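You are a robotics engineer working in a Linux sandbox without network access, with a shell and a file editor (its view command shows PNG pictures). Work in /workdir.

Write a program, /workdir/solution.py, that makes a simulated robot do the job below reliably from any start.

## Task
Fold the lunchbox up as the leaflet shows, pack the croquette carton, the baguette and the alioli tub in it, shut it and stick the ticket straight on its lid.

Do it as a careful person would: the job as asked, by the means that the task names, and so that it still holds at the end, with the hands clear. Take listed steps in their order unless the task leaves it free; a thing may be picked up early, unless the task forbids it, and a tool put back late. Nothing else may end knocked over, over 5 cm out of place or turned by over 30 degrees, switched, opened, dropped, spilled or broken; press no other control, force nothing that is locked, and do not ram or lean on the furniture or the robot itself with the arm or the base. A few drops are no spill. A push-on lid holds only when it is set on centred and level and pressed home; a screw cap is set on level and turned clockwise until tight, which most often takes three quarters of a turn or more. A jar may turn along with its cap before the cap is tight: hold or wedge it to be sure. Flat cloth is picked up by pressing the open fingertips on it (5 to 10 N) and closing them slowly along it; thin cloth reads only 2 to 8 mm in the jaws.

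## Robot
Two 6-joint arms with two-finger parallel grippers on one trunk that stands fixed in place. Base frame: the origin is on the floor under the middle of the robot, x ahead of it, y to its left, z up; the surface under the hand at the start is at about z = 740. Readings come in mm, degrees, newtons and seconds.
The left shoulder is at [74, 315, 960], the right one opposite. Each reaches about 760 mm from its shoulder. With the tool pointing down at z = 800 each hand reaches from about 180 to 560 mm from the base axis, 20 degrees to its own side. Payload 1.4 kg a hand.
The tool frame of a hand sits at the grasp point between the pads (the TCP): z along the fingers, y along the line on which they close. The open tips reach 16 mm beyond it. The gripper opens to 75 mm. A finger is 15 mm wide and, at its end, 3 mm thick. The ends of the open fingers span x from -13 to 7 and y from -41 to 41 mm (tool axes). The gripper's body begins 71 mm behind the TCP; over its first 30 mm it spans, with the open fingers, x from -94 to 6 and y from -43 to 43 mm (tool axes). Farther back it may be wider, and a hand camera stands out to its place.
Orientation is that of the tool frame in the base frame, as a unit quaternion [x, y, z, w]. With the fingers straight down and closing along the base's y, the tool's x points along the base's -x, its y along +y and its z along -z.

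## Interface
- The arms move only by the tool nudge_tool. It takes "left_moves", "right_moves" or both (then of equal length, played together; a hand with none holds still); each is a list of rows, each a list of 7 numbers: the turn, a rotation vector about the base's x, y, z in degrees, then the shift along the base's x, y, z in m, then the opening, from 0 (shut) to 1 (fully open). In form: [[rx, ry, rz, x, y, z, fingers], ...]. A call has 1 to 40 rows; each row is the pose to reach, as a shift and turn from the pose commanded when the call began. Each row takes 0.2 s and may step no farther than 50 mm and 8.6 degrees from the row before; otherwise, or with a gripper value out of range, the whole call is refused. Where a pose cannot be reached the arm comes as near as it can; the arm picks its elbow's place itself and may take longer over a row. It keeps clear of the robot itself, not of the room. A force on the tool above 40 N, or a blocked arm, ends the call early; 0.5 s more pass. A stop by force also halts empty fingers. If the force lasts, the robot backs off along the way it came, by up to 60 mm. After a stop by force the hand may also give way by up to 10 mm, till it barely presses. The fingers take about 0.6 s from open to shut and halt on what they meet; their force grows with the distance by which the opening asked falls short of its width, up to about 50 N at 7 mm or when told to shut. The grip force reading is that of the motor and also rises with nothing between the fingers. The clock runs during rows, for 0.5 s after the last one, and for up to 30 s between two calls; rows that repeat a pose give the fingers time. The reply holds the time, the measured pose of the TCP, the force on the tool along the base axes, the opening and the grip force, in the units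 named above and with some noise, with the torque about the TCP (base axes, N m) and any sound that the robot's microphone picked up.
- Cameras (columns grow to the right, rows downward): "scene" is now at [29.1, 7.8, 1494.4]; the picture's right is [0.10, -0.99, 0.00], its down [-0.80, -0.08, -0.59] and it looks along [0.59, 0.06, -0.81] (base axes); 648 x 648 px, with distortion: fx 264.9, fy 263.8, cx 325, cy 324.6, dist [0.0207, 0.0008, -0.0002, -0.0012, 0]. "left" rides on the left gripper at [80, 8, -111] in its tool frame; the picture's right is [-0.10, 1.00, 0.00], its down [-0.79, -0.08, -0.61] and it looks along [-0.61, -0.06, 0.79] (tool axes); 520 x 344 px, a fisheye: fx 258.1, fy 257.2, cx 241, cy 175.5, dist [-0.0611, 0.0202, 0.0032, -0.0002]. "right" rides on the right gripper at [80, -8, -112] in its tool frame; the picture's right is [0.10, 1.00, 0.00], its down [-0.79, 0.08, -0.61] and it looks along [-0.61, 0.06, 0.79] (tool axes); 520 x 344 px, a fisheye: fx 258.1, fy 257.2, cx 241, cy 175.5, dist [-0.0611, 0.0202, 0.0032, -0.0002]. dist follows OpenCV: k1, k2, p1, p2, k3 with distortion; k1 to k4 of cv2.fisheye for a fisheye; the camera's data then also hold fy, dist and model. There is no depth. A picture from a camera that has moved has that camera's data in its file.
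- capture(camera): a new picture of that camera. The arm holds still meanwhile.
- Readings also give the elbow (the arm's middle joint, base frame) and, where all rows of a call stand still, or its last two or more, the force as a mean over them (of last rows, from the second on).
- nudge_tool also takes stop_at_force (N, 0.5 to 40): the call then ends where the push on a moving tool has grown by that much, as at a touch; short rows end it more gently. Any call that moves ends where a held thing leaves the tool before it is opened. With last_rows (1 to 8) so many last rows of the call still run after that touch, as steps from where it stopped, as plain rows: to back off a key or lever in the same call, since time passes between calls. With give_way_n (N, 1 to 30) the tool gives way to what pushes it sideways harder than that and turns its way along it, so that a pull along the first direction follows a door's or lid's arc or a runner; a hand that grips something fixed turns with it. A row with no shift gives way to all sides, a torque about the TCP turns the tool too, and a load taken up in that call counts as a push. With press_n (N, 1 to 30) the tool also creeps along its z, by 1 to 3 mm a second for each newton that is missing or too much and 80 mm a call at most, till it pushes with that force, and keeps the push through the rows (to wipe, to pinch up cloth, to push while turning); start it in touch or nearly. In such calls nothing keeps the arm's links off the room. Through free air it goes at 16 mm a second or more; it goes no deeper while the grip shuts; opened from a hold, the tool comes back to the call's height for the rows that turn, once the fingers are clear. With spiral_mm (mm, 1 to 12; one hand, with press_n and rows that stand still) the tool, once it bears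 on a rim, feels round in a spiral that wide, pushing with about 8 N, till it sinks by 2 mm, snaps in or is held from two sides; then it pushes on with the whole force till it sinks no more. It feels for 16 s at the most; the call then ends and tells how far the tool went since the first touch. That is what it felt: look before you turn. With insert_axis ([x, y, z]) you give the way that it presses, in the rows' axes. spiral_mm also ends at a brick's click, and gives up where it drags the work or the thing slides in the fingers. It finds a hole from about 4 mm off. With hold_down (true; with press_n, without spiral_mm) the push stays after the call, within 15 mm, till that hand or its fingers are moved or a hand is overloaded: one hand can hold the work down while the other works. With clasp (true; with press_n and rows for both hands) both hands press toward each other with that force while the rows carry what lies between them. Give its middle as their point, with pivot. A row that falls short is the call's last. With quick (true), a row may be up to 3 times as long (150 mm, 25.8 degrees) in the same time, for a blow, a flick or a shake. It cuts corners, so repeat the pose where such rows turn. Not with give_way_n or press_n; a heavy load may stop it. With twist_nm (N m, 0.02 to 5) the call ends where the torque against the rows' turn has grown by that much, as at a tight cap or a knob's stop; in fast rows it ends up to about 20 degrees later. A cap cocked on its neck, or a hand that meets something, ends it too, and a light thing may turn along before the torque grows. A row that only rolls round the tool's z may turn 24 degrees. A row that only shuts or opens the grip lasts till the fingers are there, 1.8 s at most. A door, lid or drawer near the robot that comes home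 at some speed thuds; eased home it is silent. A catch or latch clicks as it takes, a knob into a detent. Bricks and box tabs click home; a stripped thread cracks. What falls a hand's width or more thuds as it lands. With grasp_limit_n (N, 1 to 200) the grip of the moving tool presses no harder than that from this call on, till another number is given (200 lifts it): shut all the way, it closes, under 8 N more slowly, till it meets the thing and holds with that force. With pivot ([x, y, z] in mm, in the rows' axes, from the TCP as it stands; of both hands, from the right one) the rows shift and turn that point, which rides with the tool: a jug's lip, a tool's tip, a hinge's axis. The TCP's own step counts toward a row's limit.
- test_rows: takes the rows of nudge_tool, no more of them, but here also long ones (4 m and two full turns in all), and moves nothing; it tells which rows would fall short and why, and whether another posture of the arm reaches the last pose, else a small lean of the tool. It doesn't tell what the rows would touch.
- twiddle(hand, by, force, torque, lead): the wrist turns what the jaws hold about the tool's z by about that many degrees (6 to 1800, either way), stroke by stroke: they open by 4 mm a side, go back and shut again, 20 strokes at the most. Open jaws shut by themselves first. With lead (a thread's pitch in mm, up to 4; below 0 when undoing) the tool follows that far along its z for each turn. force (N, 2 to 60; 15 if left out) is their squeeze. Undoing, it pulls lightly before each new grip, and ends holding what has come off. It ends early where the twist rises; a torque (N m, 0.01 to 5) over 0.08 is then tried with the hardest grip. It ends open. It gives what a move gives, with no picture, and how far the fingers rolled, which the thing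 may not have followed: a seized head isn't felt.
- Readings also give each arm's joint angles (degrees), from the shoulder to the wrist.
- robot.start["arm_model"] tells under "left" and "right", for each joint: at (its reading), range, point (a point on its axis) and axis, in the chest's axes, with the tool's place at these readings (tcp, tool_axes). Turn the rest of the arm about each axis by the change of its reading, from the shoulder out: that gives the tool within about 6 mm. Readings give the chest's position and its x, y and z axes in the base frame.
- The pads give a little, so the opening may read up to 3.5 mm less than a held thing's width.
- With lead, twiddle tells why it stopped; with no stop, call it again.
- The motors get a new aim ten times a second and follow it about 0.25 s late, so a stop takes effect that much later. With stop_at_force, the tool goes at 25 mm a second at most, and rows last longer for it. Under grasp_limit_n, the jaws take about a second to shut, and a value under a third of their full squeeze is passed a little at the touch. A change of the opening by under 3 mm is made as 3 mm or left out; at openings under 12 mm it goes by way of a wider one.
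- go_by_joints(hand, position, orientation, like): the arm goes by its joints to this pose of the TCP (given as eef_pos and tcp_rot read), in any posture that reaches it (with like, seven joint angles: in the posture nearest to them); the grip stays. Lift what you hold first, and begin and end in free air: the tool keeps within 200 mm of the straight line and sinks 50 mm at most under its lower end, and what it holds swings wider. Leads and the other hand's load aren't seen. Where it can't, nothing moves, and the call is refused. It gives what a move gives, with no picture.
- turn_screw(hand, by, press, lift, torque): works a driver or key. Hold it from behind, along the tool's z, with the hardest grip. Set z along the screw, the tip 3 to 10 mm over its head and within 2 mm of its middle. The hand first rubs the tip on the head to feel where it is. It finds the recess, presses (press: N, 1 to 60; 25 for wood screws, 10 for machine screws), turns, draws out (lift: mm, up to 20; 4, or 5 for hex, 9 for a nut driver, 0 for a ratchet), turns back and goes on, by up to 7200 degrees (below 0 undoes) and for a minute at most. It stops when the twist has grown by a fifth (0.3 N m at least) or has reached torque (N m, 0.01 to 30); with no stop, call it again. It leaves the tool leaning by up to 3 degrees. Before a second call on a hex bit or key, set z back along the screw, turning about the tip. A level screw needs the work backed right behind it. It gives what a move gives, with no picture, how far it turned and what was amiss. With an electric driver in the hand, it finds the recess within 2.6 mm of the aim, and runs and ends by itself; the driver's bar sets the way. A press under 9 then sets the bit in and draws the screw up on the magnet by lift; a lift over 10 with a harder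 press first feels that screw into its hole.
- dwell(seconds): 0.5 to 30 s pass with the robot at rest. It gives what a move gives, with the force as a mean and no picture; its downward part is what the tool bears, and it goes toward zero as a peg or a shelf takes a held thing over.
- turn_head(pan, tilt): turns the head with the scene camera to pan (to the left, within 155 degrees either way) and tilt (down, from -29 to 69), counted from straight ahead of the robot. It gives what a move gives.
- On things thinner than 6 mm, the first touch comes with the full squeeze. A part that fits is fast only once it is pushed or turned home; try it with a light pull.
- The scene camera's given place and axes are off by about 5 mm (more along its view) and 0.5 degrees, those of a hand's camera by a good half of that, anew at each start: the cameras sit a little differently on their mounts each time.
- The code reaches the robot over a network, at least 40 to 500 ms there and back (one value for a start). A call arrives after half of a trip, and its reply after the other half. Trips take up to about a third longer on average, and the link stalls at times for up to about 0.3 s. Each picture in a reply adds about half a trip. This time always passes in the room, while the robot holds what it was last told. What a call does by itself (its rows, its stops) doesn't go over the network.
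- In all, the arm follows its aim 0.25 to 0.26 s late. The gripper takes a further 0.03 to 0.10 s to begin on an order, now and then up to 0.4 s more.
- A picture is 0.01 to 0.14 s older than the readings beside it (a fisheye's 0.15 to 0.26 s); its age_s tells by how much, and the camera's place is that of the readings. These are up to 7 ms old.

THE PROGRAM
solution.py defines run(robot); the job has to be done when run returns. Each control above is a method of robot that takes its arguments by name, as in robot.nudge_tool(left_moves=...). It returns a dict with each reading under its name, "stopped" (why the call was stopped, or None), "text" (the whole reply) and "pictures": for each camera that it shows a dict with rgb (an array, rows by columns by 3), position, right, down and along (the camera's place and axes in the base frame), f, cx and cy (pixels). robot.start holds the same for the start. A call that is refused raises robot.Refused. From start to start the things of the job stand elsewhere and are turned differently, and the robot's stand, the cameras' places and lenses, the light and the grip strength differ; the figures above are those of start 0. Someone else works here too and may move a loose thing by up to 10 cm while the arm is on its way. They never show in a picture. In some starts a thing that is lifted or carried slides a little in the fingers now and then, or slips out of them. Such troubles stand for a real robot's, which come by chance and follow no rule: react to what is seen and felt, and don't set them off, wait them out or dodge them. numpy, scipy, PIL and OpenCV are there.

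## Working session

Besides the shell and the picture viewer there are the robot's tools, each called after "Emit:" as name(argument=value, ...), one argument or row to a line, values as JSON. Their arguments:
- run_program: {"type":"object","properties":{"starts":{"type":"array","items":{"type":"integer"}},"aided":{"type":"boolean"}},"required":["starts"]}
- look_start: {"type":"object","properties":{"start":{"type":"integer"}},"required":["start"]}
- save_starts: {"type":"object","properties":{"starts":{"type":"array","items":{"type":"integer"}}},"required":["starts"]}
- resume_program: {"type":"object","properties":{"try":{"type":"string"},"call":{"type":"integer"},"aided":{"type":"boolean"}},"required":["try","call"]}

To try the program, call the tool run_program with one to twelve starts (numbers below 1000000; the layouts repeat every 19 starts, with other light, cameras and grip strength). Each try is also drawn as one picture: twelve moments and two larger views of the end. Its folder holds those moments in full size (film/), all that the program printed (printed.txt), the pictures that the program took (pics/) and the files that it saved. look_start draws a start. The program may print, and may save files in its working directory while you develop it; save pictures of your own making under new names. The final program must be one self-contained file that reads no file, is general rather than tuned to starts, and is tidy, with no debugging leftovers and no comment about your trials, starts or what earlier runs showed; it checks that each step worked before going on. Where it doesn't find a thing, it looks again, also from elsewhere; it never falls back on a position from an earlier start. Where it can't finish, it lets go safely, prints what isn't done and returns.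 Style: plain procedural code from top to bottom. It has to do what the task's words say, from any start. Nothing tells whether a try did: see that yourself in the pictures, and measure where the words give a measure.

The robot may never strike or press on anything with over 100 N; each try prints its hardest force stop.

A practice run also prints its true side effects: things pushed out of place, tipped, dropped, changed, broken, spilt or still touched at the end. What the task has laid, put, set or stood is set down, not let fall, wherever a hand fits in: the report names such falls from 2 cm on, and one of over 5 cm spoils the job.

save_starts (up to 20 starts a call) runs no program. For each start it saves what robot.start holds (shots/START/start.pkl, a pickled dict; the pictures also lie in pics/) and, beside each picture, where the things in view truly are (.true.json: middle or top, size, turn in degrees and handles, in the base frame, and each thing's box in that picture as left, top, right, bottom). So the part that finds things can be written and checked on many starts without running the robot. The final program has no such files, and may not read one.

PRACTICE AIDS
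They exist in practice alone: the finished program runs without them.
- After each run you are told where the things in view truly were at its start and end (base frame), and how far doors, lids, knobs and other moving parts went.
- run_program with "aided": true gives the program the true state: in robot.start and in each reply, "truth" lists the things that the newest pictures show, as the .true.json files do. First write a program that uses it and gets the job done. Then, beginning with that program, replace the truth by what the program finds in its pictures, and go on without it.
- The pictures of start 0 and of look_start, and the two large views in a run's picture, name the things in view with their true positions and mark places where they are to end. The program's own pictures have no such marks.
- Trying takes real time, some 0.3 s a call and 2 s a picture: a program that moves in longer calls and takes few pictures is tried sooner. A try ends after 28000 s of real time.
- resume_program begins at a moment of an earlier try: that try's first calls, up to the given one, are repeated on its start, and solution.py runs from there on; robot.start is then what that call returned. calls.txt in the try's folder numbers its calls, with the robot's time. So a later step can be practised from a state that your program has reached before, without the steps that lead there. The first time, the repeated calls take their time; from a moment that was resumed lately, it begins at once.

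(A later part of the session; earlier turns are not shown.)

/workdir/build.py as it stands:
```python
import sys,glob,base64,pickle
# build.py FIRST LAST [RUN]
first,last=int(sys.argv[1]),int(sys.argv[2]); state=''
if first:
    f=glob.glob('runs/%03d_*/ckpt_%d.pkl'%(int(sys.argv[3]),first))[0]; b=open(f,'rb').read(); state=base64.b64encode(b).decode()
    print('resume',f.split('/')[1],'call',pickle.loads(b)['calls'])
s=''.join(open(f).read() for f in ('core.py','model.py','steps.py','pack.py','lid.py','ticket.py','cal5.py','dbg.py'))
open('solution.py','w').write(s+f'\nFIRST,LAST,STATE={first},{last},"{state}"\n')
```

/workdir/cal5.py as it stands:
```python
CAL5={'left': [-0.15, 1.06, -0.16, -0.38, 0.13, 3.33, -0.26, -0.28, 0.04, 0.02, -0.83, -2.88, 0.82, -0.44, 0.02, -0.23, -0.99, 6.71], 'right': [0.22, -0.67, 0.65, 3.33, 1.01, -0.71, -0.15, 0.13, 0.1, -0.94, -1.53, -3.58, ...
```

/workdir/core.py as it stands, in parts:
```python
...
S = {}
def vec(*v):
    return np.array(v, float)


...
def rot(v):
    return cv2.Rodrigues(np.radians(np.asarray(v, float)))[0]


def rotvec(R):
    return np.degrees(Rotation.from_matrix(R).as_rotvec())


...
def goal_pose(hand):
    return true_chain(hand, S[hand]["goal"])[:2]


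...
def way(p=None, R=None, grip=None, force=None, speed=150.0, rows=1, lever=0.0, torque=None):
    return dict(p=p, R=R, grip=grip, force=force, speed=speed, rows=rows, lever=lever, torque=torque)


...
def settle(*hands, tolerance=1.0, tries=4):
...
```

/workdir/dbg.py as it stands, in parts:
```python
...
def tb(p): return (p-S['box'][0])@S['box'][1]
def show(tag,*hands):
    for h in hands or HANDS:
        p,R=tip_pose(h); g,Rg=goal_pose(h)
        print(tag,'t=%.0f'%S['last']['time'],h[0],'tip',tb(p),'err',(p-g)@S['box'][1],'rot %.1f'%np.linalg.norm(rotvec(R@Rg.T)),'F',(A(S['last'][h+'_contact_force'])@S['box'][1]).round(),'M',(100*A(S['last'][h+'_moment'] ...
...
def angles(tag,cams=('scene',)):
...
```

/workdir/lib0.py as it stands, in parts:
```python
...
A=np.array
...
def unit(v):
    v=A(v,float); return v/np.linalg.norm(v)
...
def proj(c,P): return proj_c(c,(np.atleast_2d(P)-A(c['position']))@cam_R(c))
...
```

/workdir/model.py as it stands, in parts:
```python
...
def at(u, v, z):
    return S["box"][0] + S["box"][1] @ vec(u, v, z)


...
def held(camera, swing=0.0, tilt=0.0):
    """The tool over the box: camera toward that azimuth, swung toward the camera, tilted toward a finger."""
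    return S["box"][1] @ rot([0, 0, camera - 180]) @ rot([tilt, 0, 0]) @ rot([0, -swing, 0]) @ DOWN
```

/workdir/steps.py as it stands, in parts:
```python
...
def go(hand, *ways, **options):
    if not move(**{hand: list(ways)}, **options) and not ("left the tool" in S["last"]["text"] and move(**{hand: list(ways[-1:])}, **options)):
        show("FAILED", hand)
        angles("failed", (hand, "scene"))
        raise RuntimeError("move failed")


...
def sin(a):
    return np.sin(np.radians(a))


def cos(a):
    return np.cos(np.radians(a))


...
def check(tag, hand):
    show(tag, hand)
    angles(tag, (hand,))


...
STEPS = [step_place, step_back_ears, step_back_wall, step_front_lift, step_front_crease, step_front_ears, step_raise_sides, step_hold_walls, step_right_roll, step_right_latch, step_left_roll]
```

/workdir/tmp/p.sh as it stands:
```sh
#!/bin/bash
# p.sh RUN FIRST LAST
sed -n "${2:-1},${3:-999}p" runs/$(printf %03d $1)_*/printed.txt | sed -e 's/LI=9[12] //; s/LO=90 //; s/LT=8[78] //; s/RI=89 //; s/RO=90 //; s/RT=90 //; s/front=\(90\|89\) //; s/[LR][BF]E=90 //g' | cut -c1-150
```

```bash
cd /workdir && ls runs/065*/pics | tail -20 && python3 - <<'E'
import glob,cv2,numpy as np
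f=sorted(glob.glob('runs/065*/pics/*right.png'))[-3:]
im=[cv2.resize(cv2.imread(x)[::-1,::-1],None,fx=1.5,fy=1.5,interpolation=cv2.INTER_CUBIC) for x in f]
s=cv2.imread(sorted(glob.glob('runs/065*/pics/*scene.png'))[-1])[230:402,260:520]
im.append(cv2.resize(s,(780,516),interpolation=cv2.INTER_CUBIC))
cv2.imwrite('tmp/a.png',np.vstack([np.hstack(im[:2]),np.hstack(im[2:])]))
E
```

```text
812_left.json
812_left.png
813_scene.json
813_scene.png
814_scene.json
814_scene.png
817_right.json
817_right.png
819_right.json
819_right.png
821_right.json
821_right.png
822_scene.json
822_scene.png
```

View /workdir/tmp/a.png

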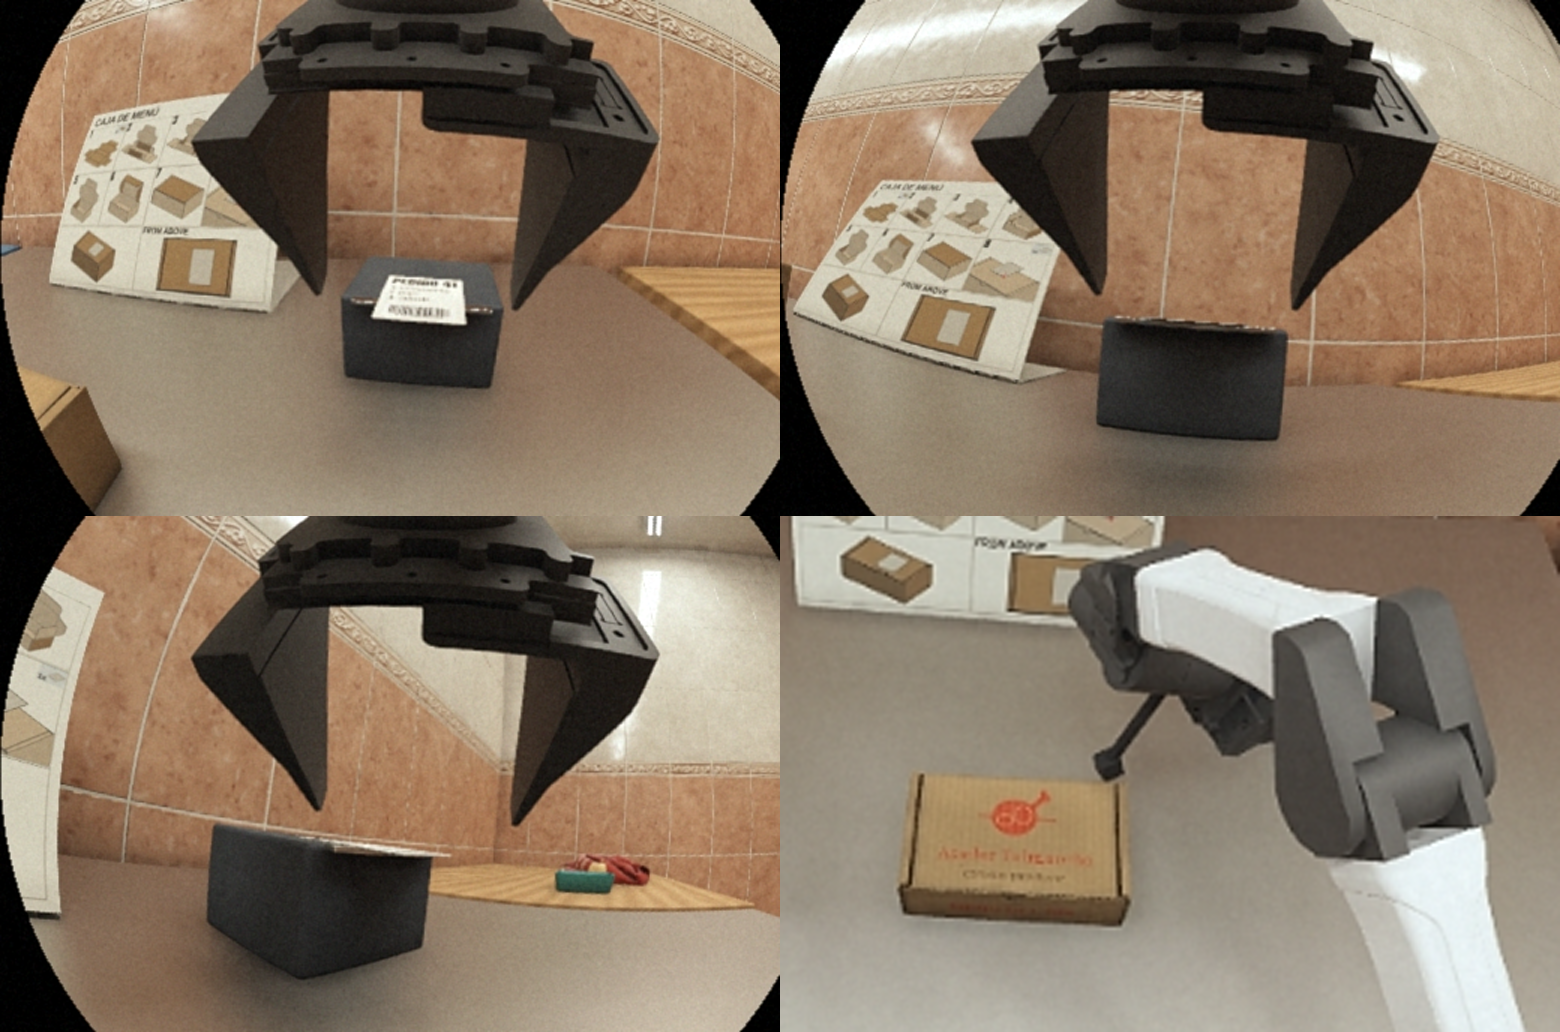

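```bash
cd /workdir && python3 - <<'E'
import glob,cv2,json,numpy as np
from lib0 import *
def load(f):
    c=json.load(open(f[:-4]+'.json')); return cv2.imread(f),c
def rect(f,cx,cy,yaw,sc=1.6):
    im,c=load(f)
    d=A([np.cos(np.radians(yaw+90)),np.sin(np.radians(yaw+90)),0]); r=A([d[1],-d[0],0])
    o=A([cx,cy,742.])-d*96; up=unit(d*100+A([0,0,262]))
    a,b=np.meshgrid(np.arange(-230,230,1/sc),np.arange(300,-20,-1/sc))
    P=o+a[...,None]*r+b[...,None]*up
    uv=proj(c,P.reshape(-1,3)).reshape(*a.shape,2).astype('f4')
    return cv2.remap(im,uv[...,0],uv[...,1],cv2.INTER_CUBIC)
a=rect('runs/065_start5/pics/817_right.png',814,65,-92); b=rect('runs/065_start5/pics/819_right.png',814,65,-92)
out=[]
for n in range(19):
    im=cv2.imread(glob.glob(f'shots/{n}/pics/*scene.png')[0])
    g=im.min(2).astype(int); m=((g>150)&(im.max(2)-g<45)).astype('u1'); m[:150]=0; m[340:]=0; m[:,:190]=0; m[:,480:]=0
    m=cv2.morphologyEx(m,cv2.MORPH_CLOSE,np.ones((7,7)))
    k,l,st,ce=cv2.connectedComponentsWithStats(m); i=1+st[1:,4].argmax(); x,y,w,h=st[i,:4]
    out.append(cv2.resize(im[max(0,y+h-115):y+h+10,x-10:x+150],(294,230),interpolation=cv2.INTER_CUBIC))
out.append(out[0]*0)
G=np.vstack([np.hstack(out[i:i+5]) for i in range(0,20,5)])
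top=np.hstack([a,b])[:,:1470]
cv2.imwrite('tmp/a.png',np.vstack([top,G]))
E
```

```text
(no output)
```

View /workdir/tmp/a.png

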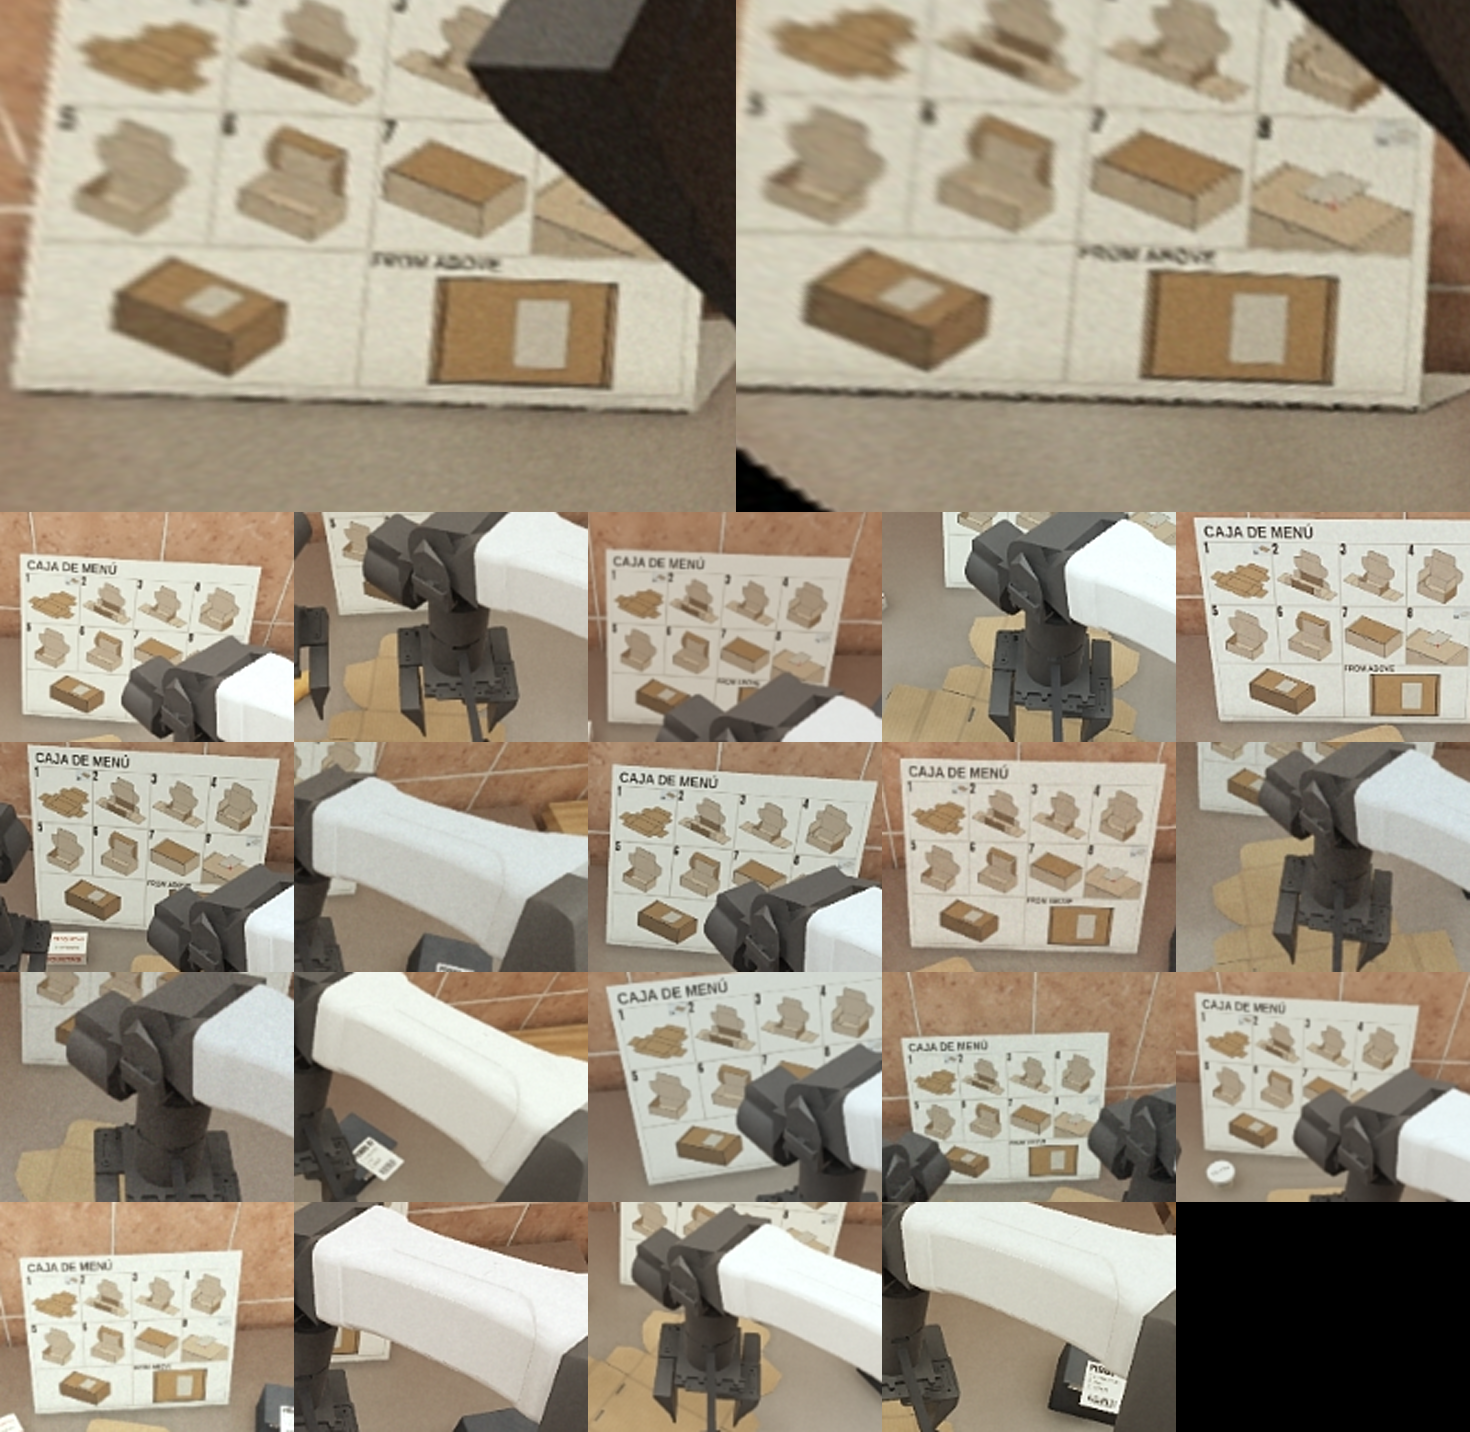

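```bash
cd /workdir
cat > ticket.py <<'E'


def ticket_state(tag, cams):
    angles(tag, cams)
    t = S["T"].get("ticket")
    if t:
        print("   ticket", tb(A(t["centre"], float)), "yaw", t["yaw"] + 90 - rotvec(S["box"][1])[2], "tilt", t["tilt"], t["size"], t["foot_top_z"])


def step_take_ticket():
    angles("t", ("scene",))
    t = S["T"]["ticket"]
    turn = rot([0, 0, t["yaw"] + 90])
    R = turn @ S["box"][1].T @ held(270, 0, -62)
    p = A(t["centre"], float) - turn @ vec(26, 0, 0)
    go("left", way(vec(330, 300, 960), held(130, 30), speed=250), way(vec(400, 120, 930), held(100, 50), 1))
    go("right", way(p - 70 * R[:, 2] + [0, 0, 90], turn @ S["box"][1].T @ held(230, 0, -25), 0.55, speed=200), way(p - 55 * R[:, 2] + [0, 0, 25], R), way(p - 35 * R[:, 2], speed=80))
    settle("right")
    check("before", "right")
    go("right", way(p, speed=40))
    settle("right")
    check("at", "right")
    go("right", way(grip=0, rows=5), grasp_limit_n=200)
    check("gripped", "right")
    for back, up in ((0, 10), (0, 20), (-5, 35), (-5, 50), (0, 80)):
        go("right", way(p + turn @ vec(-back, 0, up), speed=30))
        show("lift", "right")
        ticket_state("lift", ("right",))
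    ticket_state("held", ("left",))


def step_stick_ticket():
    R = held(270, 0, -60)
    go("right", way(at(-22, -20, 160), R, speed=120))
    settle("right")
    for height, u in ((130, -20), (112, -20), (100, -20), (90, -22), (80, -24), (73, -25)):
        go("right", way(at(u, -20, height), speed=30))
        settle("right")
        show("lower", "right")
        ticket_state("lower", ("right", "left"))


STEPS += [step_take_ticket, step_stick_ticket]
E
python3 build.py 17 18 64
```

```text
resume 064_start5 call 740
```

Emit:
resume_program(
  try="064_start5",
  call=740,
  aided=true,
)

```text
start 5: the program ran to its end; ended at 852 s after 62 calls; force stops 0; side effects: order ticket is still touched; picture: runs/066_start5/film.png
truly, at the start (base frame, mm): lunchbox middle [352.0, 15.0, 741.0], turned -94.0 degrees; croquette carton middle [649.0, 225.0, 756.0], turned -86.0 degrees; lunchbox inside top [356.0, 14.0, 743.0], turned -94.0 degrees; baguette middle [661.0, 354.0, 755.0], turned 151.0 degrees; alioli tub middle [465.0, 390.0, 762.0], turned 42.0 degrees; ticket middle [598.0, -298.0, 815.0], turned -98.0 degrees; lunchbox left inner wall middle [365.0, 218.0, 741.0], turned to 0.0 degrees (shut 90.0, open 0.0); lunchbox right front ear middle [252.0, -107.0, 741.0], turned to -0.0 degrees (shut 90.0, open 0.0); lunchbox left wall top middle [363.0, 184.0, 741.0], turned to 0.0 degrees (shut 90.0, open 0.0); lunchbox left outer wall middle [361.0, 149.0, 741.0], turned to 0.0 degrees (shut 90.0, open 0.0); lunchbox front wall middle [260.0, 21.0, 741.0], turned to 0.0 degrees (shut 90.0, open 0.0); lunchbox right outer wall middle [343.0, -120.0, 741.0], turned to 0.0 degrees (shut 90.0, open 0.0); lunchbox right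 wall top middle [341.0, -155.0, 741.0], turned to 0.0 degrees (shut 90.0, open 0.0); lunchbox left back ear middle [452.0, 136.0, 741.0], turned to 0.0 degrees (shut 90.0, open 0.0); lunchbox left front ear middle [269.0, 148.0, 741.0], turned to -0.0 degrees (shut 90.0, open 0.0); lunchbox right inner wall middle [339.0, -189.0, 741.0], turned to 0.0 degrees (shut 90.0, open 0.0)
truly, at the end (base frame, mm): lunchbox middle [395.0, -1.0, 741.0], turned -89.0 degrees; ticket middle [400.0, -20.0, 813.0], turned -86.0 degrees; lunchbox lid middle [396.0, -1.0, 802.0], turned to 91.0 degrees (shut 90.0, open 0.0); lunchbox tuck flap middle [337.0, -2.0, 772.0], turned to 88.6 degrees (shut 90.0, open 0.0); lunchbox front wall middle [334.0, -2.0, 773.0], turned to 89.2 degrees (shut 90.0, open 0.0); lunchbox right wall top middle [397.0, -101.0, 805.0], turned to 90.0 degrees (shut 90.0, open 0.0); lunchbox right lid wing middle [397.0, -94.0, 779.0], turned to 89.0 degrees (shut 90.0, open 0.0); lunchbox right front ear middle [363.0, -102.0, 772.0], turned to 89.5 degrees (shut 90.0, open 0.0); lunchbox right inner wall middle [397.0, -98.0, 773.0], turned to 89.4 degrees (shut 90.0, open 0.0); lunchbox right outer wall middle [397.0, -105.0, 773.0], turned to 89.6 degrees (shut 90.0, open 0.0); lunchbox back wall middle [456.0, 0.0, 773.0], turned to 91.1 degrees (shut 90.0, open 0.0); lunchbox left lid wing middle [394.0, 91.0, 779.0], turned to 89.1 degrees (shut 90.0, open 0.0); lunchbox left wall top middle [394.0, 99.0, 805.0], turned to 87.8 degrees (shut 90.0, open 0.0); lunchbox left inner wall middle [394.0, 95.0, 774.0], turned to 91.5 degrees (shut 90.0, open 0.0); lunchbox left outer wall middle [394.0, 102.0, 773.0], turned to 89.6 degrees (shut 90.0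, open 0.0); label feeder middle [641.0, -303.0, 777.0], turned -98.0 degrees
truly, parts that move: lunchbox left inner wall turns from 90 (shut) to 0 (open) degrees: 0 at the start, 0 to 91.5 on the way, 91.5 at the end; lunchbox right front ear turns from 90 (shut) to 0 (open) degrees: -0 at the start, -0 to 89.5 on the way, 89.5 at the end; lunchbox left wall top turns from 90 (shut) to 0 (open) degrees: 0 at the start, 0 to 87.8 on the way, 87.8 at the end; lunchbox left outer wall turns from 90 (shut) to 0 (open) degrees: 0 at the start, 0 to 89.6 on the way, 89.6 at the end; lunchbox front wall turns from 90 (shut) to 0 (open) degrees: 0 at the start, 0 to 89.2 on the way, 89.2 at the end; lunchbox right outer wall turns from 90 (shut) to 0 (open) degrees: 0 at the start, 0 to 89.6 on the way, 89.6 at the end; lunchbox right wall top turns from 90 (shut) to 0 (open) degrees: 0 at the start, 0 to 90 on the way, 90 at the end; lunchbox left back ear turns from 90 (shut) to 0 (open) degrees: 0 at the start, 0 to 0 on the way, 0 at the end
RI=89 RO=90 RT=90 RW=89 tuck=89
   ticket [ 189.2 -304.6  131. ] yaw -8.932002694301538 tilt 34 [60.0, 80.0, 0.0] [849.0, 893.0]
  ## held #768   back=91 front=89 LI=92 LO=90 LT=88 LW=89 lid=91 RI=89 RO=90 RT=90 RW=89 tuck=89
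   ticket [ 188.2 -305.5  131. ] yaw -8.932002694301538 tilt 34 [60.0, 80.0, 0.0] [848.0, 893.0]
===== 18 step_stick_ticket call 768
  ## at #769   back=91 front=89 LI=92 LO=90 LT=88 LW=89 lid=91 RI=89 RO=90 RT=90 RW=89 tuck=89
lower t=839 r tip [-19.9 -19.9 129.6] err [ 0.1  0.1 -0.4] rot 0.3 F [ 1.  2. -1.] M [ 1. -7.  0.] gap 0.3
  ## lower #779 [395.6  -1.    0.9]  back=91 front=89 LI=92 LO=90 LT=88 LW=89 lid=91 RFE=90 RI=89 RO=90 RT=90 RW=89 tuck=89
   ticket [  0.7 -20.  112. ] yaw 2.067997305698462 tilt 35 [60.0, 80.0, 0.0] [829.0, 875.0]
lower t=842 r tip [-19.2 -19.7 112.1] err [0.8 0.3 0.1] rot 0.3 F [ 0. -1. -2.] M [2. 4. 0.] gap 0.3
  ## lower #784 [395.6  -1.    0.9]  back=91 front=89 LI=92 LO=90 LT=88 LW=89 lid=91 RFE=90 RI=89 RO=90 RT=90 RW=89 tuck=89
   ticket [  1.7 -20.1  96. ] yaw 2.067997305698462 tilt 35 [60.0, 80.0, 0.0] [813.0, 858.0]
lower t=844 r tip [-19.9 -19.8 100.3] err [0.1 0.2 0.3] rot 0.1 F [-1. -0.  1.] M [-4. -2.  1.] gap 0.3
  ## lower #787 [395.6  -1.    0.9]  back=91 front=89 LI=92 LO=90 LT=88 LW=89 lid=91 RFE=90 RI=89 RO=90 RT=90 RW=89 tuck=89
   ticket [  2.8 -19.1  86. ] yaw 2.067997305698462 tilt 32 [60.0, 80.0, 0.0] [805.0, 848.0]
lower t=846 r tip [-21.8 -20.   89.7] err [ 0.2  0.  -0.3] rot 0.2 F [ 1.  2. -1.] M [-5.  6.  2.] gap 0.3
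  ## lower #791 [395.6  -1.    0.9]  back=91 front=89 LI=92 LO=90 LT=88 LW=89 lid=91 RFE=90 RI=89 RO=90 RT=90 RW=89 tuck=89
   ticket [  3.7 -21.1  80. ] yaw 2.067997305698462 tilt 20 [60.0, 80.0, 0.0] [805.0, 835.0]
lower t=847 r tip [-23.9 -19.4  80.8] err [0.1 0.6 0.8] rot 0.3 F [1. 0. 1.] M [-5.  4.  4.] gap 0.3
  ## lower #794 [395.6  -1.    0.9]  back=91 front=89 LI=92 LO=90 LT=88 LW=89 lid=91 RFE=90 RI=89 RO=90 RT=90 RW=89 tuck=89
   ticket [  3.7 -20.1  77. ] yaw 2.067997305698462 tilt 14 [60.0, 80.0, 0.0] [805.0, 828.0]
lower t=852 r tip [-24.2 -18.6  73.5] err [0.8 1.4 0.5] rot 0.2 F [ 1. -0. -0.] M [ 5. -4.  7.] gap 0.3
  ## lower #801 [395.6  -1.2   0.9]  back=91 front=89 LI=92 LO=90 LT=88 LW=89 lid=91 RFE=90 RI=89 RO=90 RT=90 RW=89 tuck=89
   ticket [  3.7 -20.1  73. ] yaw 2.067997305698462 tilt 1 [60.0, 80.0, 0.0] [805.0, 820.0]
  ## at #802 [395.6  -1.2   0.9]  back=91 front=89 LI=92 LO=90 LT=88 LW=89 lid=91 RFE=90 RI=89 RO=90 RT=90 RW=89 tuck=89
```

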